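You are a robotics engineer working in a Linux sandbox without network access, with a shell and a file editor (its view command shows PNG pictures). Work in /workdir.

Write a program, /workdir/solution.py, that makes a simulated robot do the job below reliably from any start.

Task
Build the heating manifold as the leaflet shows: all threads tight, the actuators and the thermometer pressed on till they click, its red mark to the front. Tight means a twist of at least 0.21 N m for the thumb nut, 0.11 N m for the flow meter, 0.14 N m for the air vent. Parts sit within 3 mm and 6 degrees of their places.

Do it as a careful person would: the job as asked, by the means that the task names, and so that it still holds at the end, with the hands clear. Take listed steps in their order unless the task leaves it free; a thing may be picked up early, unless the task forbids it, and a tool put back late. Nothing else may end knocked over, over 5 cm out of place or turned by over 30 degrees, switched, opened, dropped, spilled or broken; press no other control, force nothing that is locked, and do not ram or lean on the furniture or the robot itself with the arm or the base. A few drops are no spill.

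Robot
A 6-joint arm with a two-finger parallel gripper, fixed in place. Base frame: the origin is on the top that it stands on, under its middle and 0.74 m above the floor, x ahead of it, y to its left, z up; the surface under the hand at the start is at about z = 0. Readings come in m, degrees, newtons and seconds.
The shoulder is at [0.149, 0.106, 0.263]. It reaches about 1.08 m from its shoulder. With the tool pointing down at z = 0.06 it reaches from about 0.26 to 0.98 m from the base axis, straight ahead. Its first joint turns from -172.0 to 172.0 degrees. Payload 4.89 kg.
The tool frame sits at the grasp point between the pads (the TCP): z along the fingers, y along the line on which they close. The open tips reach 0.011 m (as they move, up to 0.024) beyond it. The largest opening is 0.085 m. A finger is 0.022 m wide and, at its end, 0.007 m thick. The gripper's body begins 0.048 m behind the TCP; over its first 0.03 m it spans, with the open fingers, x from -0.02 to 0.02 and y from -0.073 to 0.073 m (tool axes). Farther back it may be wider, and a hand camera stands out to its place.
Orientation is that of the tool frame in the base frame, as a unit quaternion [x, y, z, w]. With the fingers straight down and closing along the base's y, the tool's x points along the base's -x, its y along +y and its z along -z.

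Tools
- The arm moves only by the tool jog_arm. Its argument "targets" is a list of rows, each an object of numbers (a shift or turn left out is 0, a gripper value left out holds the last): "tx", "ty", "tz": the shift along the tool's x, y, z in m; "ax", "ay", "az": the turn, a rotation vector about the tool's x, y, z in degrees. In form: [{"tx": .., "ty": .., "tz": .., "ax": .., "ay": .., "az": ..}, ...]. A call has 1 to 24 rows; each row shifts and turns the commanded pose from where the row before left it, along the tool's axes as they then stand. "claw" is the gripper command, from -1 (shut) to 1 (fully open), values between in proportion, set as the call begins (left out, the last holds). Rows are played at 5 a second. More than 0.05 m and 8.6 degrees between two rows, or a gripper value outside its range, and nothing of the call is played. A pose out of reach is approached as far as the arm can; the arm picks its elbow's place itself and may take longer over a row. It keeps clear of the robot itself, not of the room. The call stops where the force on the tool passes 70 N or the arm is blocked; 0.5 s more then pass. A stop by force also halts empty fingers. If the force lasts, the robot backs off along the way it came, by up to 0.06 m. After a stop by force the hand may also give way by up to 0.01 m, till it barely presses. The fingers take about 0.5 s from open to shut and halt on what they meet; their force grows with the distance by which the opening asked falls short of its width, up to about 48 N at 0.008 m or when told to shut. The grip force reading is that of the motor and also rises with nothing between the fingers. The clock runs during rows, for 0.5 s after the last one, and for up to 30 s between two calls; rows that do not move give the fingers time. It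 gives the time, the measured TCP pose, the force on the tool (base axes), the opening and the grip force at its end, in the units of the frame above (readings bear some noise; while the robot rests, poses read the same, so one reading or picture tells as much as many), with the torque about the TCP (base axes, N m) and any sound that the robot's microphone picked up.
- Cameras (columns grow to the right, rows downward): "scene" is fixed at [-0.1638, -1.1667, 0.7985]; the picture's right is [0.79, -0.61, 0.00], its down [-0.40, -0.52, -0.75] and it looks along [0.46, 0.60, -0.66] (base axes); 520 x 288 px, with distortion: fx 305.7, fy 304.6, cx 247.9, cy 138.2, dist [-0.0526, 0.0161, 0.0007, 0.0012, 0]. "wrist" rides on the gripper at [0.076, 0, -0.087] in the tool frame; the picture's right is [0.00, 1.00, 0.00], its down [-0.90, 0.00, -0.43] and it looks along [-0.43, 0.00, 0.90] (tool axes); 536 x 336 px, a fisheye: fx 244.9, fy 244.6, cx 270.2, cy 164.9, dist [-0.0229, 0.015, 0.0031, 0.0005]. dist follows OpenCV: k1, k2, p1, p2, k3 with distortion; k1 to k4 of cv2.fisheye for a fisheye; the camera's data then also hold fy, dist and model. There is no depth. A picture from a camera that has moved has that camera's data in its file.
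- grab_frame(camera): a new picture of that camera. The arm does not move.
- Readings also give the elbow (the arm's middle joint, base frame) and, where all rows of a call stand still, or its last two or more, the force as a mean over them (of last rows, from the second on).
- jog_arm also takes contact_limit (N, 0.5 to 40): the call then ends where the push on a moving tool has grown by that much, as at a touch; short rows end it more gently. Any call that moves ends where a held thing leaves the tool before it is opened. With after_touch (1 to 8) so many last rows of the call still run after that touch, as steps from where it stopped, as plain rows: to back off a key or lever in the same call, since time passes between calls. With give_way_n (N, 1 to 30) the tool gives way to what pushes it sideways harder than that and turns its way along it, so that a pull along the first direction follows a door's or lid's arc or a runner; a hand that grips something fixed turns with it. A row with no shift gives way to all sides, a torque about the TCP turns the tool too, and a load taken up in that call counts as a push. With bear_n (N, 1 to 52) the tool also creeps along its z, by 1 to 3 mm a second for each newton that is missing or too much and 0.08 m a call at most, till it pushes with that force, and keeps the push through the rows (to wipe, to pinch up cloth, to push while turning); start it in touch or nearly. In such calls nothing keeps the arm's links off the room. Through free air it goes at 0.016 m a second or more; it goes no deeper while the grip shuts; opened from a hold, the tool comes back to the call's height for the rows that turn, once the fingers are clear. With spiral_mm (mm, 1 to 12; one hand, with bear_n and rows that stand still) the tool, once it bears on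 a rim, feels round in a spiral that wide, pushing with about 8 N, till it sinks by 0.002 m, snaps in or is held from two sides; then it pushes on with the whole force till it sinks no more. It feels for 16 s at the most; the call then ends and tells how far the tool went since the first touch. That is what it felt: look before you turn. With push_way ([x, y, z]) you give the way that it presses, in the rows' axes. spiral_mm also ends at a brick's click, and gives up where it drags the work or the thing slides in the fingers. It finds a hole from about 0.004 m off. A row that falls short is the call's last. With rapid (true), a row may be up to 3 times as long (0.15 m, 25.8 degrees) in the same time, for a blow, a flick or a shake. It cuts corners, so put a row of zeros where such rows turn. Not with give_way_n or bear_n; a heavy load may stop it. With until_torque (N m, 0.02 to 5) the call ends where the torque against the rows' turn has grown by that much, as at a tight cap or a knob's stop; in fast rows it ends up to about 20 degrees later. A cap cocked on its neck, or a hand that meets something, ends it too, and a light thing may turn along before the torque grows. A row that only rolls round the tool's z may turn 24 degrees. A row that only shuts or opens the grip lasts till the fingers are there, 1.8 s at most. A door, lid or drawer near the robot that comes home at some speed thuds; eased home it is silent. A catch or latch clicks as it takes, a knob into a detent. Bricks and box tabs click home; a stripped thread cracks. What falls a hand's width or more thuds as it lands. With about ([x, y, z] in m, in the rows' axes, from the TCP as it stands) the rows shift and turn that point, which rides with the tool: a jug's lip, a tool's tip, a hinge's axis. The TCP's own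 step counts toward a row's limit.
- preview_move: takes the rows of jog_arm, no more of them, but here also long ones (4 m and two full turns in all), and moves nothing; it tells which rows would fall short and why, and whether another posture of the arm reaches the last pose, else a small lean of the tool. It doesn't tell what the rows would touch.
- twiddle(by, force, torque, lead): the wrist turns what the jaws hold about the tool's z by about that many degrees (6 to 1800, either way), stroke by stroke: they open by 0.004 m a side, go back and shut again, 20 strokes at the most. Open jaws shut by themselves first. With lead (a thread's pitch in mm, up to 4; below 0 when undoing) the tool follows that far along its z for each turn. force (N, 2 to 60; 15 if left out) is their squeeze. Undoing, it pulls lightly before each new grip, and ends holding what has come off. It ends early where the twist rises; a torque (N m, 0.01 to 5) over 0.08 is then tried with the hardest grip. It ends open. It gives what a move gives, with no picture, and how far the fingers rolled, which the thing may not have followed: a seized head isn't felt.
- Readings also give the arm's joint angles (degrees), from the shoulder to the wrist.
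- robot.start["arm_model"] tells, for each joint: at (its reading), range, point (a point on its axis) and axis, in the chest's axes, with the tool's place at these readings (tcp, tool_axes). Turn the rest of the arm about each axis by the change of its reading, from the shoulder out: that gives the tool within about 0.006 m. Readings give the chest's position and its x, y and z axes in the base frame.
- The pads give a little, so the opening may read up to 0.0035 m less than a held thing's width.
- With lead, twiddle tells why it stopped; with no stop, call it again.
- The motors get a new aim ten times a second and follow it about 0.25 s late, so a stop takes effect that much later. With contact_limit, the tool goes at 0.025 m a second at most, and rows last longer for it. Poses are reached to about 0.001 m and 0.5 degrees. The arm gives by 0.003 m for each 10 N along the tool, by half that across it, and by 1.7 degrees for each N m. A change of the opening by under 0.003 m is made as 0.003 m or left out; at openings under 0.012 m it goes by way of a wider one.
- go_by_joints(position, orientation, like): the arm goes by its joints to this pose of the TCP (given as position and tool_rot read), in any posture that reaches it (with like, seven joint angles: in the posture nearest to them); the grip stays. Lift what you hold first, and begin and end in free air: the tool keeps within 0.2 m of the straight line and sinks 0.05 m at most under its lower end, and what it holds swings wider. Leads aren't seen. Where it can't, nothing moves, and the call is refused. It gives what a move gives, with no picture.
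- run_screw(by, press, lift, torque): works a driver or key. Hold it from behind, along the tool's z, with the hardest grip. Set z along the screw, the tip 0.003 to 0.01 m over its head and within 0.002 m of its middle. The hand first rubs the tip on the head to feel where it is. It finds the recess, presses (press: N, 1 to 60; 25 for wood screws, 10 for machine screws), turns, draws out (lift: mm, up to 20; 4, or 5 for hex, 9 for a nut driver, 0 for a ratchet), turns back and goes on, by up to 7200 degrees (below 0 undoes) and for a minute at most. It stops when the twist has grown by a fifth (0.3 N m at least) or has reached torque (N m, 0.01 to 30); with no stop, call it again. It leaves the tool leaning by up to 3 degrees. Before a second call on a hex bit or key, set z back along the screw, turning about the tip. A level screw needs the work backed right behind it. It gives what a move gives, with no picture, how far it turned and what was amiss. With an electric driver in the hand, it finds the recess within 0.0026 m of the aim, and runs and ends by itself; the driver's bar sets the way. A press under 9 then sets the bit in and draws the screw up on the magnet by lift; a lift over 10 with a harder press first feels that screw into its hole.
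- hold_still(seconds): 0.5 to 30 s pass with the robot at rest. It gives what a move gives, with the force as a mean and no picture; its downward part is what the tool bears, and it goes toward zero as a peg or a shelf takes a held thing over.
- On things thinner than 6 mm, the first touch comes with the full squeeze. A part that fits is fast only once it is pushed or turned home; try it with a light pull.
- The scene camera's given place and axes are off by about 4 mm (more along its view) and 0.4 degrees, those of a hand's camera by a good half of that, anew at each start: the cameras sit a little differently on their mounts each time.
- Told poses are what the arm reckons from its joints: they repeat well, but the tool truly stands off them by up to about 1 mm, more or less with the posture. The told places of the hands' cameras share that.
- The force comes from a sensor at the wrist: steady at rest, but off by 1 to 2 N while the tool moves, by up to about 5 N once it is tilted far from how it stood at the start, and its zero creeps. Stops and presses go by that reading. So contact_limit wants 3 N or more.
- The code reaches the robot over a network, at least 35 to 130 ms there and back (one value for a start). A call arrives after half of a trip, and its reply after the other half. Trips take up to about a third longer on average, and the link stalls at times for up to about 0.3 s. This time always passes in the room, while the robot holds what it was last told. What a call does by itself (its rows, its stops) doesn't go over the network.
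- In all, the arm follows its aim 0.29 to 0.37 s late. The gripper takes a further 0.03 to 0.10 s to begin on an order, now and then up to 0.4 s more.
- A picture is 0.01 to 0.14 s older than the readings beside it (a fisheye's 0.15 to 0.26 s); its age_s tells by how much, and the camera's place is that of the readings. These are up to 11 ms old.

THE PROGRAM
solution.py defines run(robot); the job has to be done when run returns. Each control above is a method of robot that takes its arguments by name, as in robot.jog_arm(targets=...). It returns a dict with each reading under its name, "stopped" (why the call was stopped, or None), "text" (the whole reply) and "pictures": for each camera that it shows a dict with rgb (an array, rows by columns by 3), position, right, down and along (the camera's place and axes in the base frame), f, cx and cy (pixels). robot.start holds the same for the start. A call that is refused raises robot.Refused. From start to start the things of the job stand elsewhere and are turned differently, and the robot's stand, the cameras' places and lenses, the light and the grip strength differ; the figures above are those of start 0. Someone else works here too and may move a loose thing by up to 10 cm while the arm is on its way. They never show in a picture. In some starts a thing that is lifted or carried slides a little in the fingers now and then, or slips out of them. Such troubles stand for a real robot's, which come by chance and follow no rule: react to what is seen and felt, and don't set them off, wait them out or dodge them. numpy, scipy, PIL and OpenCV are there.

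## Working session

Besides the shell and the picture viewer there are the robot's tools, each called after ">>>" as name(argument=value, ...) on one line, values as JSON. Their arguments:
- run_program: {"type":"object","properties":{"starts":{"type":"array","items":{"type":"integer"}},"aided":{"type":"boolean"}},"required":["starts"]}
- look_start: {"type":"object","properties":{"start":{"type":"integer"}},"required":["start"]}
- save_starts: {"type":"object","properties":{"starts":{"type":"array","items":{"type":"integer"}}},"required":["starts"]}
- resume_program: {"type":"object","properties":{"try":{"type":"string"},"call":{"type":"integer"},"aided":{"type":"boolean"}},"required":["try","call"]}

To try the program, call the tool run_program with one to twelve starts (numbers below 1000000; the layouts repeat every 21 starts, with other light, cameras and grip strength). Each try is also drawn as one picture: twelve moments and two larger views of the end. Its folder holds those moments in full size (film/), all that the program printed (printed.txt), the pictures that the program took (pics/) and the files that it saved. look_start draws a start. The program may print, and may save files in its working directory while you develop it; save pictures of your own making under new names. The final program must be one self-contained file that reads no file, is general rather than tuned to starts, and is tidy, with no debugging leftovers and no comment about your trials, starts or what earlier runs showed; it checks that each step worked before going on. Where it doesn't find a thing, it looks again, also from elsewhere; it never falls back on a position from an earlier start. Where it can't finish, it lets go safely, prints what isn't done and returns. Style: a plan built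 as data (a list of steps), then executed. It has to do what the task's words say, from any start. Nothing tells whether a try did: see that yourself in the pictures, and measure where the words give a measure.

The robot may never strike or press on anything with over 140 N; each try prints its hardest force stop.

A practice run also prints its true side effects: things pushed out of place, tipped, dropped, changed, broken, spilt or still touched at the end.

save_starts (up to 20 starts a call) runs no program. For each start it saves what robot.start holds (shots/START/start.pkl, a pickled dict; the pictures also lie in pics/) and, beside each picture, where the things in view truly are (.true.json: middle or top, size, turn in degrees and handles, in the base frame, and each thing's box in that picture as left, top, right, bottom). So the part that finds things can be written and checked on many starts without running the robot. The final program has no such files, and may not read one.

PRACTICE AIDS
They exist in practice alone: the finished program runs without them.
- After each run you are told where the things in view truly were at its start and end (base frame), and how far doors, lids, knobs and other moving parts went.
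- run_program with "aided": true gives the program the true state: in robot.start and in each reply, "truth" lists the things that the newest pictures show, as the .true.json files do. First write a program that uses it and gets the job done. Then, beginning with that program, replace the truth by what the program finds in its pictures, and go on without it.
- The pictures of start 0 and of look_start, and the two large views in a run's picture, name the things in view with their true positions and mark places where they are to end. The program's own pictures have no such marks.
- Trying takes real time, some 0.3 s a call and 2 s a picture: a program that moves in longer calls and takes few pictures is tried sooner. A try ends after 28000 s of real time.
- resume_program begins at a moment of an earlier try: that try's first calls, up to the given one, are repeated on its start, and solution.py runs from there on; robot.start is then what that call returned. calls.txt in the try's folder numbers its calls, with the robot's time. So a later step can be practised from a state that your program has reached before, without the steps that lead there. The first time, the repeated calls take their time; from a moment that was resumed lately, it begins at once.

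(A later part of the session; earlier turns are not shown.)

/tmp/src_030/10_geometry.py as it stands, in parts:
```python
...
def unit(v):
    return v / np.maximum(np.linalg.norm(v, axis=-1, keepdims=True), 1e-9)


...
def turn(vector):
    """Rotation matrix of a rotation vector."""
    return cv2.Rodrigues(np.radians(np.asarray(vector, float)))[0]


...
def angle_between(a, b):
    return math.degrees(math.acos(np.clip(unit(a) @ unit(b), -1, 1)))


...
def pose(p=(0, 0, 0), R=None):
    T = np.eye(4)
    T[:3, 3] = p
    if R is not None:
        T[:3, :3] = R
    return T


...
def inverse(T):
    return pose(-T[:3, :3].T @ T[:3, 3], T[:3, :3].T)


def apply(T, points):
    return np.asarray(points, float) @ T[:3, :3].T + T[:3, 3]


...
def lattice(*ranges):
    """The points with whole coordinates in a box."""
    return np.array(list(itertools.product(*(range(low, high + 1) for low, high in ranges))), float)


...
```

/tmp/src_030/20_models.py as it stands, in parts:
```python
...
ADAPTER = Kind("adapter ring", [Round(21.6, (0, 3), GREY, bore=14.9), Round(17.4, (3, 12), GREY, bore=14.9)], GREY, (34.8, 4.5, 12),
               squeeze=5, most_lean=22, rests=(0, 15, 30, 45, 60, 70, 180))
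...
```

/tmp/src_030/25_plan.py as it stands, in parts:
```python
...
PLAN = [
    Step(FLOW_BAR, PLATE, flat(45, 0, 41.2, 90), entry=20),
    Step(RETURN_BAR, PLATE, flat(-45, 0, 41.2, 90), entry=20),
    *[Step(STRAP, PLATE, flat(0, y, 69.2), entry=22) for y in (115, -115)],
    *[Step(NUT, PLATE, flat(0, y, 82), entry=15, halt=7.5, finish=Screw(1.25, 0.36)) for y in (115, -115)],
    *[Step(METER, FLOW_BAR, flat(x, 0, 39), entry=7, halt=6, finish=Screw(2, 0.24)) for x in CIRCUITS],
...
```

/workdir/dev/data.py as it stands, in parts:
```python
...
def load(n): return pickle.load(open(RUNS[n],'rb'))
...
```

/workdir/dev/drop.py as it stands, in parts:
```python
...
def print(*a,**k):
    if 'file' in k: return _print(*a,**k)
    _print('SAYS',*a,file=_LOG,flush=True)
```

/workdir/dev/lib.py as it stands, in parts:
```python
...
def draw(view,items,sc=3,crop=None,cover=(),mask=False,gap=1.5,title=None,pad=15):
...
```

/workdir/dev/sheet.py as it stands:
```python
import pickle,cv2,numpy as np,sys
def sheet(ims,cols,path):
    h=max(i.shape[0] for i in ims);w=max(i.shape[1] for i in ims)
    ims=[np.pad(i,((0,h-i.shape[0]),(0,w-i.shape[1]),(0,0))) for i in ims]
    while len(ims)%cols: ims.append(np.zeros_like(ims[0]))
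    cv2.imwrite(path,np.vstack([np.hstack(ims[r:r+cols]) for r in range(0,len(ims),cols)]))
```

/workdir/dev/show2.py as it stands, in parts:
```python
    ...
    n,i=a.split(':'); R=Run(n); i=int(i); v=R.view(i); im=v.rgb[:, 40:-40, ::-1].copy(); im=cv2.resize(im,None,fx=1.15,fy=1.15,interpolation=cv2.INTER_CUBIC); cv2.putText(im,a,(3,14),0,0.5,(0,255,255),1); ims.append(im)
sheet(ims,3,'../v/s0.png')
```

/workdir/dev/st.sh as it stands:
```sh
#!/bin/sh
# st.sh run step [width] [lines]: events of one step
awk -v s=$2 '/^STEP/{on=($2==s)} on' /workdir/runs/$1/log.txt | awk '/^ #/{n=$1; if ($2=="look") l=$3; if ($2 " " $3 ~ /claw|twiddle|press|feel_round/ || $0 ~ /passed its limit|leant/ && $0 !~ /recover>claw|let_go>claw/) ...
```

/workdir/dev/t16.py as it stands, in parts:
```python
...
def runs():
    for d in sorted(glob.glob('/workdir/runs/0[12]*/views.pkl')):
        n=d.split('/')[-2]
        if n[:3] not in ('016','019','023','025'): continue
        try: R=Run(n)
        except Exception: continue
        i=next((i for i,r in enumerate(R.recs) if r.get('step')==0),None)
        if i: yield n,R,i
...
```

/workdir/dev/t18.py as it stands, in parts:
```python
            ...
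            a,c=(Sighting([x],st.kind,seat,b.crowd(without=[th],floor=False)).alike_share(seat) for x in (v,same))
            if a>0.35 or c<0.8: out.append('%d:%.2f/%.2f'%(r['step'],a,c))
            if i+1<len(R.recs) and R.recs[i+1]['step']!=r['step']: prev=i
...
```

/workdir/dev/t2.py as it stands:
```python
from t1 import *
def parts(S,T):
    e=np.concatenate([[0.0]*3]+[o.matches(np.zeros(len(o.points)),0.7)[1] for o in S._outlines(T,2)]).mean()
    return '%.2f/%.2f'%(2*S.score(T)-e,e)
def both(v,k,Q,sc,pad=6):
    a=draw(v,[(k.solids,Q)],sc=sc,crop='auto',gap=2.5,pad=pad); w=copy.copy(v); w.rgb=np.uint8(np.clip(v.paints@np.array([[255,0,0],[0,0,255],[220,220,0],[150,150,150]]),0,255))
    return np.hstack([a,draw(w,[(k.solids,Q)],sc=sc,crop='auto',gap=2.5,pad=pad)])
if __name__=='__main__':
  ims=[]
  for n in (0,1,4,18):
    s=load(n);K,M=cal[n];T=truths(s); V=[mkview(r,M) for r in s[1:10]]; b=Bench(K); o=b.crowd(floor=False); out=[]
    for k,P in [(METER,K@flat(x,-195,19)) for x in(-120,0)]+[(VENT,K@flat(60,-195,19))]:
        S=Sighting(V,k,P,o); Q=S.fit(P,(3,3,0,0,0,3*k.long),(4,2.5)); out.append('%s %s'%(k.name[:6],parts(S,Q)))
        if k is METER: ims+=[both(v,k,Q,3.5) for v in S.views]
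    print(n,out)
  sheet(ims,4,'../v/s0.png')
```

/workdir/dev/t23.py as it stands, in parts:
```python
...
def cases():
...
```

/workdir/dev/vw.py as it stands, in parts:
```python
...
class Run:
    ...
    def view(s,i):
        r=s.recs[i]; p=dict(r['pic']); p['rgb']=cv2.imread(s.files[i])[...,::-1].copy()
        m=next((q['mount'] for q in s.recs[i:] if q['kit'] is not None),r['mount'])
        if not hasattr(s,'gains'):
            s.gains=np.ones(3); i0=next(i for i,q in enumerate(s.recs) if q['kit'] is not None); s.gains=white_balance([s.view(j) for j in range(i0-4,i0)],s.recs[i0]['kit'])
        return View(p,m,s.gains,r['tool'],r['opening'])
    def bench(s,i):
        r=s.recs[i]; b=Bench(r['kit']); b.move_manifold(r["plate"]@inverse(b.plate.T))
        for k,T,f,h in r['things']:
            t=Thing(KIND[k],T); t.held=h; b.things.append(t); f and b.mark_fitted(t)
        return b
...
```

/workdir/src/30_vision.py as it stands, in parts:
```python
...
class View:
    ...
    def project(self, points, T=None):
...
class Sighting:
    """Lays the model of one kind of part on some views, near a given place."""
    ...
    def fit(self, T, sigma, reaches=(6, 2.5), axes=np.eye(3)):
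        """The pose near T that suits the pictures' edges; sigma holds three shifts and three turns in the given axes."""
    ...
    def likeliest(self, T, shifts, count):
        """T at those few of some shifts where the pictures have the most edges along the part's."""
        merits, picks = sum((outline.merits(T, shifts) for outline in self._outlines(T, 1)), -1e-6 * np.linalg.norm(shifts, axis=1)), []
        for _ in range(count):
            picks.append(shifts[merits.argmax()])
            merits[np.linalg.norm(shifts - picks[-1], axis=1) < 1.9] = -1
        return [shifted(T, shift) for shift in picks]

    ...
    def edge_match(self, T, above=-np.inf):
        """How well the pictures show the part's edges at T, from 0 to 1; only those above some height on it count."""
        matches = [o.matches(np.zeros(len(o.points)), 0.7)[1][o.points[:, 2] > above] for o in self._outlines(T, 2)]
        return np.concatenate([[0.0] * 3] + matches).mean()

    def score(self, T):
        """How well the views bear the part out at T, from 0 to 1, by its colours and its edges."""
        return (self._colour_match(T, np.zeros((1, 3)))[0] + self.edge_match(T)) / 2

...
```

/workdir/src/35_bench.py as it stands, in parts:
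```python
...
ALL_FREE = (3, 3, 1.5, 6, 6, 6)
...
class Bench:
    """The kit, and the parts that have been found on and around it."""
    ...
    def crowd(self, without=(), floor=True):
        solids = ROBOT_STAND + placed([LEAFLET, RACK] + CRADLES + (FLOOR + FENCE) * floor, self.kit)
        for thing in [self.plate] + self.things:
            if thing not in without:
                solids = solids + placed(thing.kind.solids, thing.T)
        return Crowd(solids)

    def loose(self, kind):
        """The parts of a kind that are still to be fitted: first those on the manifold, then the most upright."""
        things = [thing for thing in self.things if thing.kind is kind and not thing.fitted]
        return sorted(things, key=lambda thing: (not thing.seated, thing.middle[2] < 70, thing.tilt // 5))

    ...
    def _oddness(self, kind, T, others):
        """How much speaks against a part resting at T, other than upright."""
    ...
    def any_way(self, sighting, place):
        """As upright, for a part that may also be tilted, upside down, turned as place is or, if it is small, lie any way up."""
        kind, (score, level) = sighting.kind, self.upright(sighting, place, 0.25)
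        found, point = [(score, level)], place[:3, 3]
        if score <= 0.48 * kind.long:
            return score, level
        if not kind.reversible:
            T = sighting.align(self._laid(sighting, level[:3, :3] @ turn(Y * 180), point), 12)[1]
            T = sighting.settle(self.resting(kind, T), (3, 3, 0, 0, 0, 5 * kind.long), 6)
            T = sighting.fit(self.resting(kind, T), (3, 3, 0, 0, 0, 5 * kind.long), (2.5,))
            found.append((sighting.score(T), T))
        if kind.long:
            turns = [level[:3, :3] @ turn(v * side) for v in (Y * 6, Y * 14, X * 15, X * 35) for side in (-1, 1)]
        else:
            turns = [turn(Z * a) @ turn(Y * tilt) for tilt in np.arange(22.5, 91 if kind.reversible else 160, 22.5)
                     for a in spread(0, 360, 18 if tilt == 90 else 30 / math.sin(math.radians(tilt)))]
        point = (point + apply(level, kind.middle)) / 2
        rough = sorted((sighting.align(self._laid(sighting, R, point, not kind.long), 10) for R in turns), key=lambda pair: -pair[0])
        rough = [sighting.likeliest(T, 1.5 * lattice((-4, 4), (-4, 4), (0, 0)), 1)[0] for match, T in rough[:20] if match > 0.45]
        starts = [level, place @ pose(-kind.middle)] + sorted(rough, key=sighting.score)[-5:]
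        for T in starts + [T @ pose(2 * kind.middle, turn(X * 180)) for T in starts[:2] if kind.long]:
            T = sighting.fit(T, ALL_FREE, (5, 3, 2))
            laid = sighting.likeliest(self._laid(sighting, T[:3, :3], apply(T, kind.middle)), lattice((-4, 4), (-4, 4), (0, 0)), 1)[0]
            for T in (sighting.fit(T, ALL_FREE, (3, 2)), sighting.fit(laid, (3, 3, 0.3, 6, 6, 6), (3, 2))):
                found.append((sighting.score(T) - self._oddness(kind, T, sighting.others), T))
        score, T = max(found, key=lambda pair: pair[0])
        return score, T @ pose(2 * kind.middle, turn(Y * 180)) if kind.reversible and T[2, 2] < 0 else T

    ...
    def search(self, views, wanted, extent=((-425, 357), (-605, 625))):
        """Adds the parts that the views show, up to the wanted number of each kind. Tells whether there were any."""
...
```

```bash
cd /workdir; cat > dev/stat.py <<'E'
import glob,re,collections,sys
slip=collections.Counter(); steps=collections.Counter(); miss=collections.defaultdict(list); runs=collections.Counter()
for f in sorted(glob.glob('/workdir/runs/0*_start*/log.txt')):
    r,s=re.search(r'(\d+)_start(\d+)',f).groups()
    if int(r)<int(sys.argv[1]): continue
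    st=None; dropped=False; runs[int(s)%21]+=1
    for l in open(f):
        if l.startswith('STEP'): st=int(l.split()[1]); dropped=False; name=' '.join(l.split()[2:4]); steps[name]+=1
        elif l.startswith('DROPPED'): dropped=True
        elif l.startswith('SAYS') and st is not None and st<30 and ':' in l:
            if 'slipped' in l: slip[name]+=1; dropped=True
            elif not dropped: miss[int(s)%21,st].append(r+'/'+s+':'+' '.join(l.split(':')[1].split()[-2:]))
print({k:'%d/%d'%(slip[k],steps[k]) for k in steps}); print(sorted(runs.items()))
for k in sorted(miss): print(k,' '.join('%s x%d'%p for p in collections.Counter(miss[k]).most_common()))
E
mv dev/stat.py dev/stats.py; python dev/stats.py 24
```

```text
{'flow bar': '2/56', 'return bar': '5/55', 'clamp strap': '9/105', 'thumb nut': '7/96', 'flow meter': '6/155', 'lock ring': '0/130', 'air vent': '2/44', 'thermometer cpu': '0/44', 'adapter ring': '7/121', 'valve actuator': '6/96', 'flip': '0/6'}
[(0, 3), (1, 3), (2, 4), (3, 4), (4, 3), (5, 3), (6, 3), (7, 2), (8, 1), (9, 4), (10, 3), (11, 3), (12, 4), (13, 4), (14, 3), (15, 3), (16, 3), (17, 4), (18, 4), (19, 3)]
(1, 3) 026/43:missed it x1
(2, 8) 031/86:get at x7 026/44:be seen x5 026/44:get at x2
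(3, 2) 025/24:missed it x1 025/24:it was x1 029/66:it was x1
(3, 5) 026/45:get at x7
(4, 2) 025/25:it was x1
(4, 3) 029/67:it was x1
(4, 5) 031/88:get at x6 025/25:missed it x1 025/25:get at x1 029/67:missed it x1 029/67:get at x1 031/88:missed it x1
(4, 16) 031/88:missed it x2 031/88:it was x1 031/88:get at x1
(5, 5) 029/68:missed it x2 026/47:missed it x1
(5, 16) 025/26:be seen x10 025/26:Not fitted x1
(6, 8) 026/48:be seen x5 026/48:get at x2
(6, 16) 025/27:be seen x10 025/27:Not fitted x1 026/48:get at x1
(8, 9) 029/71:it was x1
(9, 2) 025/30:it was x1
(9, 3) 031/93:missed it x1 031/93:it was x1 031/93:get at x1
(9, 8) 026/51:be seen x7 029/72:go in x7 029/72:Not fitted x1
(10, 3) 030/73:get at x7
(10, 10) 028/52:it was x1
(10, 12) 028/52:go in x1
(11, 8) 030/74:get at x4
(11, 9) 028/53:it was x1
(11, 16) 028/53:get at x2 030/74:missed it x1
(12, 2) 030/75:it was x1
(12, 5) 028/54:it down x7
(12, 18) 028/54:it was x1
(13, 2) 030/76:go in x1
(13, 3) 028/55:get at x7 025/34:missed it x1 025/34:it was x1
(14, 3) 028/56:it was x7
(14, 8) 028/56:it down x7
(14, 16) 030/77:clear way x4 030/77:missed it x2 030/77:it was x1
(15, 3) 030/78:row 6 x1 030/78:row 1 x1
(15, 8) 030/78:get at x5 030/78:it was x2
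(16, 10) 028/58:it was x1
(17, 3) 028/59:be seen x7
(17, 5) 030/80:missed it x1
(17, 8) 030/80:be seen x6 030/80:it was x1
(17, 18) 025/38:it was x1
(18, 2) 031/81:it was x1
(18, 7) 029/60:go in x1
(18, 12) 025/39:go in x1
(18, 15) 029/60:it was x1
```

```bash
cd /workdir; dev/st.sh 029_start68 5 120 22; dev/st.sh 031_start88 16 120 24; grep -c "SAYS.*slipped" runs/029_start*/log.txt | tr '\n' ' ' | sed 's/runs\/029_start//g; s/\/log.txt//g'
```

```text
STEP 5 thumb nut cpu 51
 v39 r 0.80 [185,-249,12] true-est [0,0.4,-0.2] tilt 46/48
 v40 r 0.83 [184,-248,12] true-est [0.6,-0.4,0.4] tilt 50/48
 v41 r 0.84 [184,-248,12] true-est [0.7,-0.4,0.4] tilt 50/48
 #202 t498 take>claw [186,-260.9,42.2] r128 l20 F [0,1,1] w44.0/0 
!! the fingers missed it
 v42 r 0.78 [183,-248,12] true-est [1.1,-0.2,-0.2] tilt 50/48
 v43 r 0.80 [184,-248,11] true-est [0.4,-0.4,0.8] tilt 49/48
 v44 r 0.81 [184,-248,12] true-est [0.5,-0.1,0.1] tilt 49/48
 #215 t522 take>claw [186.4,-260.3,41.6] r-52 l19 F [-1,1,0] w44.0/0 
!! the fingers missed it
 v49 search 5 missing [] flow m 0.84 [-120,-195,49] t0 | flow m 0.81 [0,-195,49] t0 | flow m 0.81 [-60,-194,49] t0 | val
 v50 r 0.75 [184,-249,12] true-est [0.8,0.1,0.4] tilt 47/48
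 v51 r 0.79 [184,-248,11] true-est [0.8,-0.2,0.8] tilt 48/48
 v52 r 0.81 [184,-248,12] true-est [0.8,-0.6,-0.5] tilt 50/48
 v53 r 0.81 [184,-248,12] true-est [0.8,-0.6,-0.5] tilt 50/48
 #247 t578 take>claw [191,-254.9,35.2] r153 l10 F [0,1,0] w27.4/28 
 took lean 40 cost 40 in hand [-11.3,0,30.3]
 #253 t592 put_down>let_go>claw [8,243.3,42.9] r-12 l40 F [1,0,3] w37.7/0 
 v54 r 0.65 [-1,250,20] true-est [0.2,0.2,0] tilt 0/0
 #263 t606 take>claw [-1.5,250.3,42.3] r-19 l0 F [0,0,0] w27.4/28 
 took lean 0 cost 0 in hand [-0.3,0,30.3]
STEP 16 adapter ring cpu 313
 v164 r 0.63 [-182,-247,13] true-est [-0.1,-2,-0.3] tilt 23/20
 v165 r 0.59 [-185,-246,18] true-est [2.6,-3,-5.5] tilt 41/20
 v166 r 0.60 [-185,-246,18] true-est [2.7,-2.9,-5.3] tilt 42/20
 #905 t2070 take>claw [-197.3,-246,38.6] r-73 l31 F [1,0,1] w30.0/0 
 #906 t2072 take>claw [-197.3,-246,38.5] r-73 l31 F [1,0,1] w49.2/0 
!! the fingers missed it
 v167 r 0.58 [-201,-243,22] true-est [21.3,-3.8,-8.6] tilt 89/21
 v168 r 0.53 [-201,-243,22] true-est [21.3,-3.8,-8.6] tilt 89/21
 v170 r 0.00 [-201,-243,22] true-est [21.3,-3.8,-8.6] tilt 89/21
 newcomer []
 bare
 v173 search 3 missing [] adapte 0.59 [-181,-245,14] t24
 v178 search 8 missing [] adapte 0.60 [-181,-245,15] t26
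!! it isn't where it was
 v179 r 0.62 [-181,-245,13] true-est [0.8,-1.3,0] tilt 24/21
 v180 r 0.58 [-184,-246,18] true-est [3.8,0.1,-5.5] tilt 43/21
 v181 r 0.56 [-180,-244,12] true-est [0.1,-2.2,0.5] tilt 140/21
 v182 r 0.57 [-178,-245,7] true-est [-1.7,-1.4,5.9] tilt 149/21
!! there is none that the hand can get at
 v187 search 5 missing [] valve 0.87 [-88,-399,37] t0 | valve 0.85 [101,-393,37] t0 | valve 0.80 [-9,-403,37] t0 | thumb
 v188 r 0.62 [-181,-244,14] true-est [0.9,-2,-1.3] tilt 25/21
 v189 r 0.58 [-184,-246,19] true-est [3.8,-0.5,-5.6] tilt 42/21
 v190 r 0.55 [-180,-244,16] true-est [0,-2.1,-3.3] tilt 135/21
60:0 61:0 63:1 64:0 65:0 66:2 67:1 68:0 69:0 70:0 71:0 72:1 
```

```bash
cd /workdir/dev; export OMP_NUM_THREADS=1 OPENBLAS_NUM_THREADS=1; sed -n 1,200p t23.py; cat > e.py <<'E'
from vw import *
from lib import draw
import inspect; print(inspect.getsource(draw))
R=Run('031_start88'); ims=[]
for i in (164,165,166,167,179,180,181,182):
    v=R.view(i); c=apply(R.recs[i]['kit'],(-182,-247,13)); u,w=v.project(c).astype(int); im=np.pad(v.rgb,((60,60),(60,60),(0,0)))[w:w+120,u:u+120,::-1]
    im=cv2.resize(im,None,fx=3.2,fy=3.2,interpolation=cv2.INTER_CUBIC); cv2.putText(im,str(i),(3,14),0,0.5,(0,255,255),1); ims.append(im)
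sheet(ims,4,'../v/s0.png')
E
python e.py; ./st.sh 031_start88 16 120 44 | tail -20
```

```text
# benchmark: any_way on tumbled parts, from a rough place
from vw import *
import glob, multiprocessing as mp
def cases():
    out=[]
    for d in sorted(glob.glob('/workdir/runs/02[2-9]_*')+glob.glob('/workdir/runs/03*')):
        if not os.path.exists(d+'/views.pkl'): continue
        recs=pickle.load(open(d+'/views.pkl','rb')); seen=[]
        for i,r in enumerate(recs[:-1]):
            if r['step'] is None or r['step']>19 or r['kit'] is None or r['in_hand'] is not None or PLAN[r['step']].kind.long: continue
            if not all(q['who'].endswith(('look_around>look_at','fetch>approach','approach>look_at')) and q['step']==r['step'] for q in recs[i:i+2]): continue
            kind=PLAN[r['step']].kind
            for t in r['truth']:
                c=np.array(t['centre'])*1000; k=apply(inverse(r['kit']),c)
                if t['name']!=kind.name or any(np.linalg.norm(c-s)<5 for s in seen): continue
                if max(angle_between(c-apply(q['tool'],CAMERA),q['tool'][:3,:3]@SIGHT) for q in recs[i:i+2])>25 or k[2]<0: continue
                near=abs(k[0])<125 and abs(k[1])<180
                fitted=any(f and np.linalg.norm(apply(T,kind.middle)-c)<15 for n,T,f,h in r['things'] if n==kind.name)
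                if not fitted and (t['tilt']>30 or near and k[2]<75): seen.append(c); out.append((d.split('/')[-1],i,c,t['tilt'],near))
    return out
def one(c):
    name,i,mid,tilt,near=c
    try: R=Run(name)
    except AssertionError: return None
    b=R.bench(i); kind=PLAN[R.recs[i]['step']].kind; b.things=[t for t in b.things if t.fitted or t.kind is not kind or np.linalg.norm(t.middle-mid)>30]
    V=[R.view(i),R.view(i+1)]; rng=np.random.default_rng(i); res=[]; t0=time.process_time(); s='%s %3d %-7s %s t%d'%(name.replace('start',''),i,kind.name[:7],np.round(apply(inverse(b.kit),mid)).astype(int),tilt)
    for _ in range(2):
        p=mid+np.r_[rng.normal(0,5,2),0]; p=p+unit(V[0].eye-p)*rng.uniform(-12,20)
        sc,T=examine(b.any_way,V,kind,pose(p),b.crowd(floor=False)); d=np.linalg.norm(apply(T,kind.middle)-mid); t=angle_between(T[:3,2],Z); e=abs(t-tilt)
        if kind.reversible: e=min(e,abs(180-t-tilt))
        res.append('ok' if d<5 and e<15 and sc>0.55 else 'low' if d<5 and e<15 else 'bad'); s+=' | %.2f d%.0f t%.0f'%(sc,d,t)
    return res,s,(time.process_time()-t0)/2,near
if __name__=='__main__':
    C=[c for c in cases() if len(sys.argv)<2 or any(a in '%s:%d'%(c[0].replace('start',''),c[1]) for a in sys.argv[1:])]
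    with mp.Pool(2) as p: out=[o for o in p.map(one,C,1) if o]
    for near in (0,1): print('near' if near else 'open',Counter(r for o in out if o[3]==near for r in o[0]))
    print('mean cpu %.2f'%np.mean([o[2] for o in out]))
    for o in out:
        if o[0]!=['ok','ok'] or len(sys.argv)>1: print(o[1])
def draw(view,items,sc=3,crop=None,cover=(),mask=False,gap=1.5,title=None,pad=15):
    im=view.rgb[...,::-1].copy()
    if mask: im[view.usable==0]=im[view.usable==0]//2+np.uint8([80,0,0])
    im=cv2.resize(im,None,fx=sc,fy=sc,interpolation=cv2.INTER_CUBIC); allp=[]
    for solids,T in items:
        o=Outline(view,solids,T,2,gap,cover); w=o.matches(np.zeros(len(o.points)),0.7)[1]; allp.append(o.pixels)
        for p,k in zip(o.pixels,w): cv2.circle(im,tuple(np.round((p+.5)*sc-.5).astype(int)),1,(0,255,0) if k>0.4 else (255,0,255),-1)
    if crop=='auto':
        a=np.vstack(allp) if allp else []
        if len(a)==0: return np.zeros((10,10,3),np.uint8)
        lo=np.maximum(a.min(0)-pad,0).astype(int);hi=(a.max(0)+pad).astype(int); crop=(lo[1],hi[1],lo[0],hi[0])
    if crop: im=im[int(crop[0]*sc):int(crop[1]*sc),int(crop[2]*sc):int(crop[3]*sc)].copy()
    if title: cv2.putText(im,title,(3,14),0,0.5,(0,255,255),1)
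    return im

 v181 r 0.56 [-180,-244,12] true-est [0.1,-2.2,0.5] tilt 140/21
 v182 r 0.57 [-178,-245,7] true-est [-1.7,-1.4,5.9] tilt 149/21
!! there is none that the hand can get at
 v187 search 5 missing [] valve 0.87 [-88,-399,37] t0 | valve 0.85 [101,-393,37] t0 | valve 0.80 [-9,-403,37] t0 | thumb
 v188 r 0.62 [-181,-244,14] true-est [0.9,-2,-1.3] tilt 25/21
 v189 r 0.58 [-184,-246,19] true-est [3.8,-0.5,-5.6] tilt 42/21
 v190 r 0.55 [-180,-244,16] true-est [0,-2.1,-3.3] tilt 135/21
 v191 r 0.55 [-180,-245,16] true-est [-0.1,-1.7,-2.7] tilt 136/21
 #990 t2213 take>claw [-179.3,-240.5,37.1] r77 l20 F [0,1,1] w38.0/0 
 #991 t2214 take>claw [-179.2,-240.5,37.1] r77 l20 F [0,1,1] w56.8/0 
!! the fingers missed it
 v192 r 0.71 [-178,-244,14] true-est [-2,-3,-0.9] tilt 25/21
 v193 r 0.67 [-182,-246,12] true-est [1.8,-0.9,1.2] tilt 24/21
 v194 r 0.62 [-181,-248,12] true-est [1.1,0.2,1.2] tilt 21/21
 #1007 t2238 take>claw [-188.3,-248.8,32.1] r-88 l21 F [0,2,4] w34.8/25 
 took lean 0 cost 0 in hand [0.5,0,27.6]
 hold [0,-1.4,26.2] lean 0.0 true-est [1.6,-0.5,-0.1] tilt 0/2
 host True [-50.64,2.67,41.2] 90.72 true-est [1.6,-1.5,-1.1] tilt 0/0
 #1017 t2254 let_go>claw [-48,-73,104.3] r6 l0 F [1,1,1] w42.8/0 
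 confirm 0.71 true-est [1.9,-1.5,0.8] tilt 0/0 
```

View /workdir/v/s0.png

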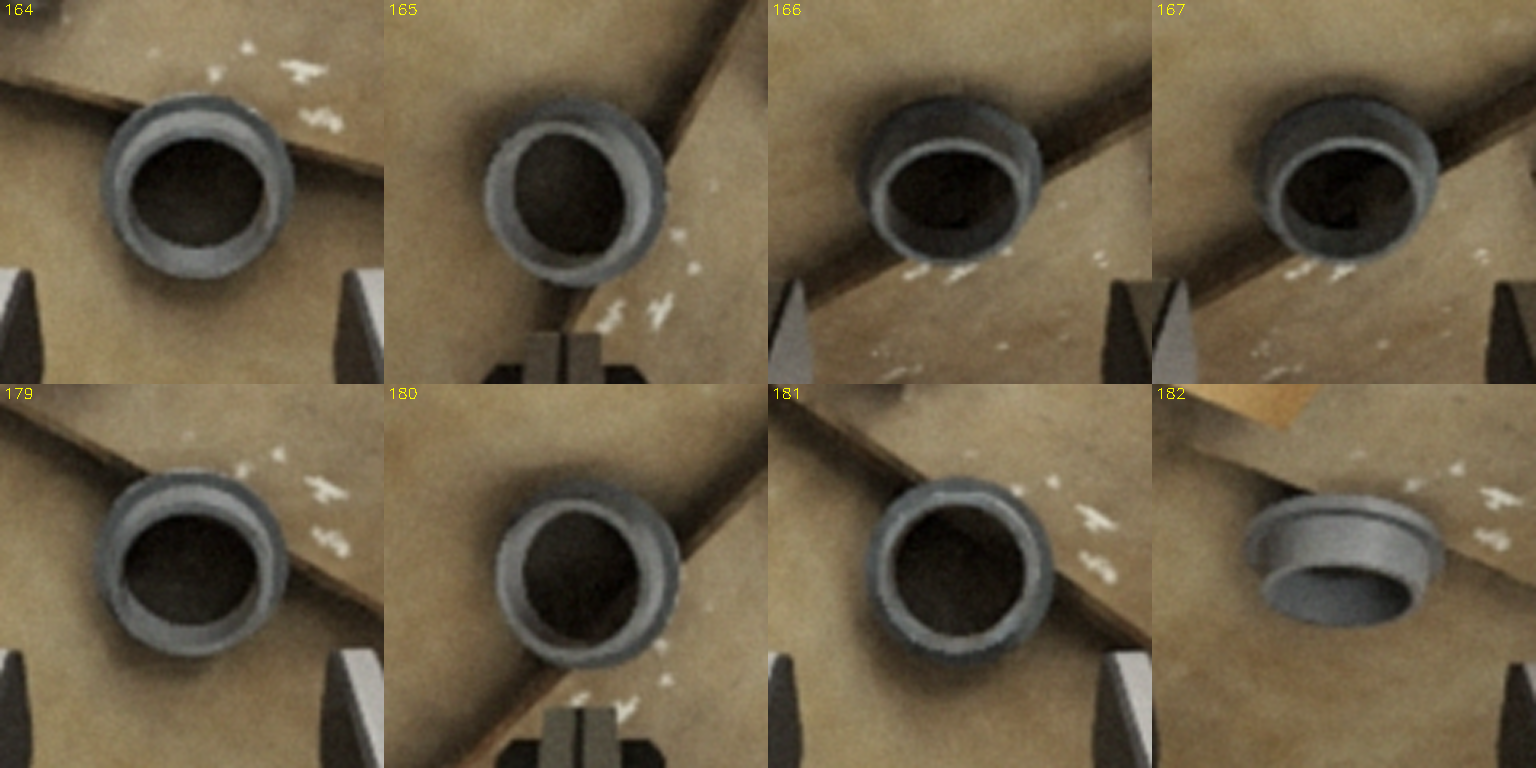

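```bash
cd /workdir; for d in runs/031_start* runs/029_start*; do echo -n "$d "; grep -m1 "  kit" $d/log.txt | tr -d '\n'; python - "$d" <<'E'
import sys,re,numpy as np
L=[eval(m.group(1)) for l in open(sys.argv[1]+'/log.txt') if l.startswith('  host') for m in [re.search(r'true-est (\[.*?\])',l)] if m]
print('  host err',np.round(np.median(L,0),1) if L else None)
E
done; grep -E "refresh|  host|hold " runs/031_start88/log.txt | head -24 | cut -c1-110
```

```text
runs/031_start81   kit [593.6, -141.2, -0.1] 45.09 mount [-0.6, 1.5, -3.4] [-0.06, 0.08, 0.05]  host err [ 0.7 -0.5 -2. ]
runs/031_start82   kit [320.2, -470.6, -0.0] 0.09 mount [1.5, 1.8, -1.1] [-0.13, 0.14, 0.04]  host err [-0.2  0.6 -0.1]
runs/031_start84   kit [320.0, -520.3, 0.0] 0.14 mount [1.2, -0.2, 0.9] [-0.13, 0.15, 0.05]  host err None
runs/031_start85   kit [319.6, -468.4, -0.0] -0.35 mount [-0.4, 0.9, -0.4] [-0.36, -0.07, -0.03]  host err None
runs/031_start86   kit [320.1, -420.5, -0.0] 0.20 mount [-0.2, -1.3, -1.4] [0.0, 0.04, 0.02]  host err [ 0.3 -0.3 -0.1]
runs/031_start87   kit [320.1, -520.2, 0.1] -0.14 mount [-0.1, -0.2, 3.6] [0.03, -0.14, -0.07]  host err [ 0.4 -0.5 -0.2]
runs/031_start88   kit [318.1, -519.4, 0.0] -0.24 mount [0.2, 0.6, 1.8] [-0.32, 0.2, 0.09]  host err [ 1.6 -0.7 -0.1]
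runs/031_start93   kit [593.9, -140.6, 0.0] 45.09 mount [0.4, -1.0, -0.2] [-0.24, 0.03, 0.01]  host err [ 0.4 -0.5 -0.1]
runs/029_start60   kit [593.7, -142.1, -0.1] 44.57 mount [3.2, 1.2, -3.1] [-0.07, 0.13, 0.01]  host err [ 0.2  0.4 -1. ]
runs/029_start61   kit [319.5, -469.7, 0.0] 0.08 mount [0.2, 1.2, 1.2] [0.06, 0.12, 0.05]  host err [ 0.6 -1.  -1.1]
runs/029_start63   kit [319.4, -520.6, -0.1] -0.12 mount [0.9, 1.9, -3.2] [-0.04, 0.1, 0.04]  host err [ 0.5  0.2 -1. ]
runs/029_start64   kit [319.4, -470.8, -0.1] -0.05 mount [0.7, 1.6, -3.0] [0.01, 0.05, 0.01]  host err [ 0.4  0.2 -1. ]
runs/029_start65   kit [320.2, -420.3, -0.0] -0.06 mount [-0.4, 1.2, -0.5] [0.09, -0.05, -0.02]  host err [-0.4 -0.5 -2.1]
runs/029_start66   kit [320.3, -520.4, 0.1] -0.15 mount [-2.0, 0.9, 2.7] [0.2, 0.04, 0.05]  host err [-0.2  0.  -1.2]
runs/029_start67   kit [320.7, -520.1, -0.1] 0.10 mount [0.6, 1.8, -3.5] [-0.03, -0.01, -0.01]  host err [-0.6 -0.3  0. ]
runs/029_start68   kit [319.7, -470.4, 0.0] -0.06 mount [2.1, 0.4, -0.0] [-0.08, 0.33, 0.13]  host err [ 0.4  0.1 -2.1]
runs/029_start69   kit [320.2, -520.0, -0.1] 0.14 mount [1.0, 2.0, -1.5] [-0.05, 0.11, 0.04]  host err [-0.2 -0.6 -1. ]
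runs/029_start70   kit [320.0, -519.9, -0.1] 0.06 mount [-1.2, 1.5, -2.6] [-0.07, -0.09, -0.03]  host err [ 0.2 -0.8 -1. ]
runs/029_start71   kit [320.4, -520.1, 0.1] -0.09 mount [0.9, -1.1, 2.8] [-0.09, -0.1, -0.06]  host err [-0.5 -0.3 -1.2]
runs/029_start72   kit [593.3, -141.1, -0.0] 44.99 mount [-0.7, 2.5, -0.5] [-0.23, -0.13, -0.05]  host err [ 14.3 -13.3  -0.1]
  refresh flow bar 0.59 [7.0, 244.0, 61.0] true-est [1.8, 0.8, 0.1] tilt 0/0
  refresh flow bar 0.57 [33.0, 195.0, 36.0] true-est [3.1, -1.7, -4.2] tilt 176/90
  refresh flow bar 0.58 [39.0, 200.0, 41.0] true-est [0.7, 0.6, -1.0] tilt 90/90
  refresh flow bar 0.58 [39.0, 200.0, 41.0] true-est [0.5, 0.6, -0.8] tilt 90/90
  refresh flow bar 0.67 [54.0, 0.0, 74.0] true-est [-1.0, -1.7, -1.7] tilt 28/29
  refresh flow bar 0.60 [53.0, -1.0, 72.0] true-est [0.1, -0.6, -0.1] tilt 28/29
  refresh flow bar 0.63 [53.0, -1.0, 73.0] true-est [0.5, -0.1, -0.8] tilt 29/29
  hold [-0.8, -1.3, 36.8] lean 1.1 true-est [1.0, 0.6, 0.4] tilt 1/0
  host True [0.15, 0.52, 0.0] 0.34 no truth
  refresh return bar 0.64 [6.0, 323.0, 60.0] true-est [1.2, 1.3, -0.9] tilt 0/0
  hold [-0.1, -1.4, 39.3] lean 0.1 true-est [1.8, -2.2, -3.1] tilt 0/0
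  host True [-0.08, 0.45, 0.0] 0.20 no truth
  hold [0.1, -1.6, 39.4] lean 0.3 true-est [1.5, -2.4, -3.2] tilt 0/0
  host True [-0.31, 0.79, 0.0] 0.12 no truth
  refresh clamp strap 0.87 [-83.0, 403.0, 18.0] true-est [0.7, 1.1, 0.7] tilt 0/0
  hold [6.4, -1.2, 31.0] lean 19.8 true-est [1.1, 1.2, -0.3] tilt 0/0
  host True [0.61, -1.43, 0.0] 0.21 no truth
  refresh clamp strap 0.80 [109.0, 430.0, 15.0] true-est [2.1, -0.4, -2.1] tilt 5/6
  refresh clamp strap 0.77 [109.0, 430.0, 14.0] true-est [2.0, -0.1, -1.3] tilt 5/6
  refresh clamp strap 0.78 [109.0, 430.0, 14.0] true-est [1.8, -0.3, -1.1] tilt 5/6
  hold [-1.8, -1.3, 28.1] lean 6.0 true-est [1.2, 0.6, -1.8] tilt 0/2
  host True [-0.19, -0.41, 0.0] 0.18 no truth
  refresh thumb nut 0.83 [68.0, -259.0, 20.0] true-est [1.1, -1.7, -0.0] tilt 0/0
  hold [-0.3, -1.1, 30.8] lean 0.2 true-est [1.3, 1.4, -0.0] tilt 0/0
```

```bash
cd /workdir/dev; export OMP_NUM_THREADS=1 OPENBLAS_NUM_THREADS=1; cat > e.py <<'E'
from vw import *
R=Run('031_start88'); b=R.bench(165); th=b.loose(ADAPTER)[0]; good=th.T.copy(); others=b.crowd(without=[th],floor=False); ims=[]
for ii in ((164,165),(179,180),(180,181),(181,182)):
    V=[R.view(i) for i in ii]; s=Sighting(V,ADAPTER,good,others)
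    sc,T=b.any_way(s,good@pose(ADAPTER.middle)); G=s.fit(s.fit(good,ALL_FREE,(5,3,2)),ALL_FREE,(3,2))
    for name,P in (('won',T),('good',G),('start',good)):
        ss=[Sighting([v],ADAPTER,P,others) for v in V]; own=[q.fit(P,(1,1,1,0,0,0),(3,2)) for q in ss]
        print(ii,name,'t%.0f'%angle_between(P[:3,2],Z),'score %.2f edge %.2f odd %.2f'%(s.score(P),s.edge_match(P),b._oddness(ADAPTER,P,others)),'own',['%.2f/%.2f'%(q.score(p),q.edge_match(p)) for q,p in zip(ss,own)],[np.round((p-P)[:3,3],1) for p in own])
        if ii[0] in(164,180) and name!='start': ims+=[draw(v,[(ADAPTER.solids,P)],4,'auto',title=name) for v in V]
sheet(ims,4,'../v/s0.png')
E
python e.py
```

```text
(164, 165) won t41 score 0.59 edge 0.42 odd 0.00 own ['0.57/0.42', '0.60/0.42'] [array([ 0. ,  0. , -0.1]), array([-0.1, -0.1, -0.3])]
(164, 165) good t19 score 0.57 edge 0.48 odd 0.01 own ['0.60/0.58', '0.59/0.51'] [array([ 0.1,  0.2, -0.1]), array([-0.9, -0.7,  0.2])]
(164, 165) start t23 score 0.57 edge 0.46 odd 0.00 own ['0.63/0.61', '0.53/0.38'] [array([ 0. , -0. , -0.1]), array([-0.7, -0.9, -1.1])]
(179, 180) won t25 score 0.60 edge 0.48 odd 0.00 own ['0.51/0.37', '0.67/0.60'] [array([ 0.1,  0.4, -0.8]), array([ 0.1, -0.1, -0.4])]
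(179, 180) good t24 score 0.60 edge 0.49 odd 0.01 own ['0.49/0.35', '0.67/0.62'] [array([ 0. , -0.1, -0.8]), array([-0. ,  0.1,  0.2])]
(179, 180) start t23 score 0.57 edge 0.45 odd 0.00 own ['0.47/0.36', '0.68/0.63'] [array([-0. , -0.8, -1.4]), array([ 0. ,  0.2, -0.8])]
(180, 181) won t24 score 0.60 edge 0.56 odd 0.00 own ['0.67/0.59', '0.58/0.67'] [array([ 0.1, -0.5, -0.7]), array([ 0.9,  0.4, -2.2])]
(180, 181) good t24 score 0.60 edge 0.56 odd 0.00 own ['0.67/0.59', '0.58/0.67'] [array([ 0.1, -0.5, -0.7]), array([ 0.9,  0.4, -2.2])]
(180, 181) start t23 score 0.53 edge 0.43 odd 0.00 own ['0.68/0.63', '0.40/0.32'] [array([ 0. ,  0.2, -0.8]), array([-0. , -0.3, -0.2])]
(181, 182) won t22 score 0.69 edge 0.62 odd 0.00 own ['0.62/0.74', '0.71/0.50'] [array([-0.,  0.,  0.]), array([0.4, 0.2, 0.5])]
(181, 182) good t24 score 0.67 edge 0.58 odd 0.00 own ['0.62/0.73', '0.64/0.37'] [array([ 0.1,  0. , -0.4]), array([ 0.1, -0.1, -0. ])]
(181, 182) start t23 score 0.51 edge 0.30 odd 0.00 own ['0.40/0.32', '0.61/0.34'] [array([-0. , -0.3, -0.2]), array([-0.3,  0.4, -0.9])]
```

View /workdir/v/s0.png

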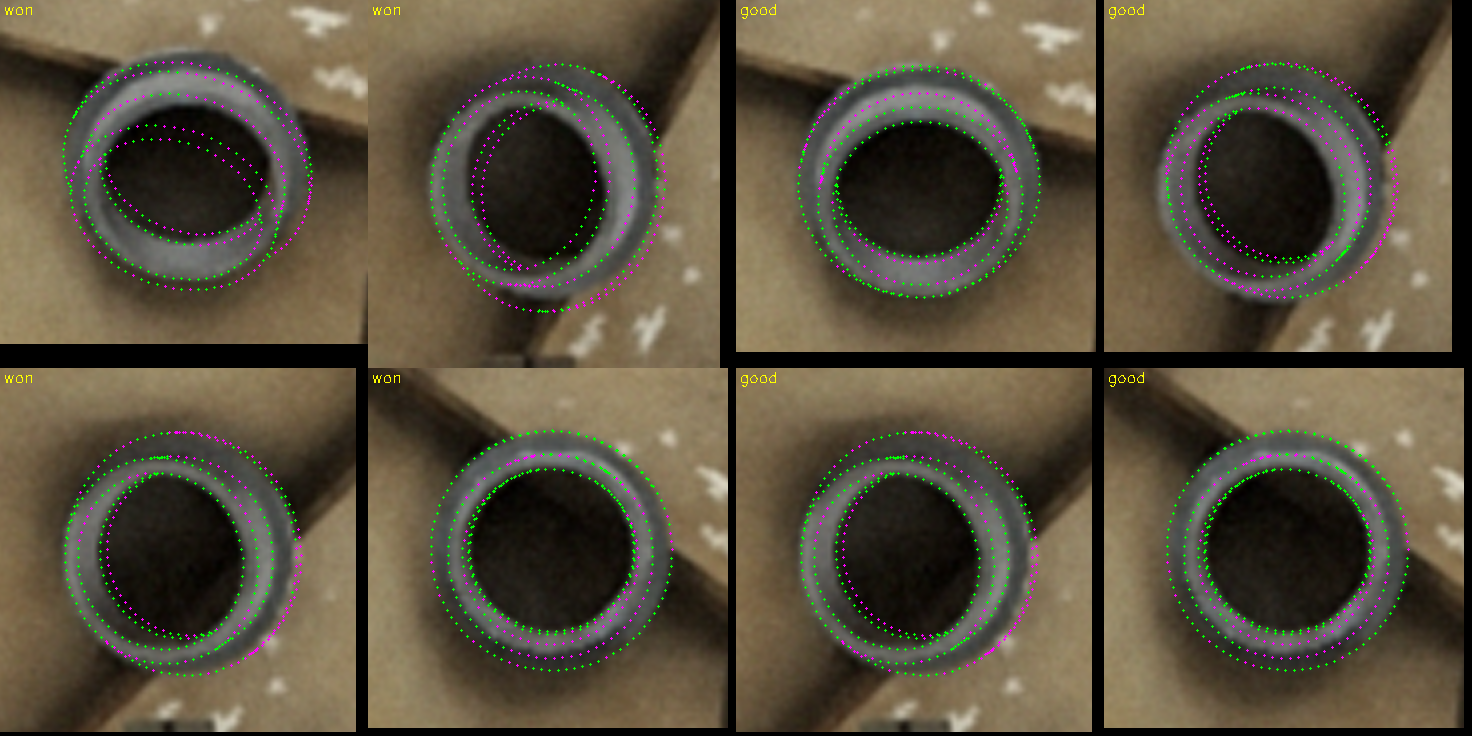

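```bash
cd /workdir/dev; export OMP_NUM_THREADS=1 OPENBLAS_NUM_THREADS=1; cat > t26.py <<'E'
# benchmark with variants: collects all hypotheses of any_way, then ranks offline
import t23
from t23 import *
import inspect
exec(inspect.getsource(t23.cases).replace("t['tilt']>30","t['tilt']>12").replace("if t['name']!=kind.name or any(np.linalg.norm(c-s)<5 for s in seen)","if t['name']!=kind.name or any(np.linalg.norm(c-s)<5 for s in seen) and not(d.endswith('031_start88') and r['step']==16)"))
src=inspect.getsource(Bench.any_way); import textwrap
src=textwrap.dedent(src).replace("score, T = max(found, key=lambda pair: pair[0])","return found")
G=Bench.any_way.__globals__; ns={}; exec(src,G,ns); allways=ns['any_way']
def one(c):
    name,i,mid,tilt,near=c
    try: R=Run(name)
    except AssertionError: return []
    b=R.bench(i); kind=PLAN[R.recs[i]['step']].kind; b.things=[t for t in b.things if t.fitted or t.kind is not kind or np.linalg.norm(t.middle-mid)>30]
    V=[R.view(i),R.view(i+1)]; rng=np.random.default_rng(i); out=[]
    p=mid+np.r_[rng.normal(0,5,2),0]; p=p+unit(V[0].eye-p)*rng.uniform(-12,20)
    s=Sighting(V,kind,pose(p-kind.middle),b.crowd(floor=False))
    if not s.views: return []
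    t0=time.process_time(); found=allways(b,s,pose(p)); t1=time.process_time()
    if isinstance(found,tuple): return []
    def rec(sc,T,stage):
        t=angle_between(T[:3,2],Z); e=abs(t-tilt)
        if kind.reversible: e=min(e,abs(180-t-tilt))
        return dict(sc=sc,edge=s.edge_match(T),raw=s.score(T),d=np.linalg.norm(apply(T,kind.middle)-mid),e=e,stage=stage,T=T)
    H=[rec(sc,T,0) for sc,T in found]
    tops=[]
    for h in sorted(H[2:],key=lambda h:-(h['sc']+h['edge'])):
        if len(tops)<3 and not any(np.linalg.norm(apply(h['T'],kind.middle)-apply(g['T'],kind.middle))<2 and angle_between(h['T'][:3,2],g['T'][:3,2])<8 for g in tops): tops.append(h)
    mids=pose(kind.middle)
    for k,h in enumerate(tops):
        for v in (0*X,X,-X,Y,-Y):
            T=s.likeliest(h['T']@mids@pose(R=turn(9*v))@inverse(mids),lattice((-3,3),(-3,3),(-3,3)),1)[0]; T=s.fit(T,ALL_FREE,(3,2))
            H.append(rec(s.score(T)-b._oddness(kind,T,s.others),T,k+1))
    return [(name,i,kind.name,tilt,near,H,t1-t0,time.process_time()-t1)]
if __name__=='__main__':
    C=cases(); print(len(C))
    with mp.Pool(2) as p: out=sum(p.map(one,C,1),[])
    pickle.dump(out,open('/tmp/t26.pkl','wb'))
E
timeout 570 python t26.py; cat > e.py <<'E'
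import pickle,numpy as np
O=pickle.load(open('/tmp/t26.pkl','rb')); print(len(O),'cpu',np.mean([o[6] for o in O]),np.mean([o[7] for o in O]))
for stage in (0,1,2,3):
  for w in (0,0.25,0.5,1,2):
    r=[]
    for o in O:
        h=max((h for h in o[5] if h['stage']<=stage),key=lambda h:h['sc']+w*(h['edge']-h['raw'])); r.append((o[4],h['d']<5 and h['e']<15,h['d']<3 and h['e']<7))
    r=np.array(r); print(stage,w,'open %d/%d fine %d'%(r[r[:,0]==0,1].sum(),(r[:,0]==0).sum(),r[r[:,0]==0,2].sum()),'near %d/%d fine %d'%(r[r[:,0]==1,1].sum(),(r[:,0]==1).sum(),r[r[:,0]==1,2].sum()))
E
python e.py
```

```text
163
163 cpu 1.0271072837975468 0.6337185715337418
0 0 open 93/109 fine 89 near 43/54 fine 38
0 0.25 open 94/109 fine 88 near 45/54 fine 40
0 0.5 open 95/109 fine 88 near 45/54 fine 40
0 1 open 95/109 fine 86 near 43/54 fine 39
0 2 open 93/109 fine 86 near 38/54 fine 37
1 0 open 95/109 fine 91 near 44/54 fine 39
1 0.25 open 95/109 fine 90 near 47/54 fine 41
1 0.5 open 95/109 fine 89 near 48/54 fine 41
1 1 open 95/109 fine 90 near 47/54 fine 41
1 2 open 94/109 fine 88 near 42/54 fine 39
2 0 open 97/109 fine 93 near 46/54 fine 41
2 0.25 open 97/109 fine 92 near 48/54 fine 42
2 0.5 open 96/109 fine 91 near 49/54 fine 42
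2 1 open 96/109 fine 92 near 48/54 fine 42
2 2 open 95/109 fine 89 near 43/54 fine 40
3 0 open 97/109 fine 93 near 48/54 fine 42
3 0.25 open 97/109 fine 92 near 50/54 fine 43
3 0.5 open 96/109 fine 91 near 51/54 fine 43
3 1 open 96/109 fine 92 near 50/54 fine 43
3 2 open 95/109 fine 89 near 43/54 fine 40
```

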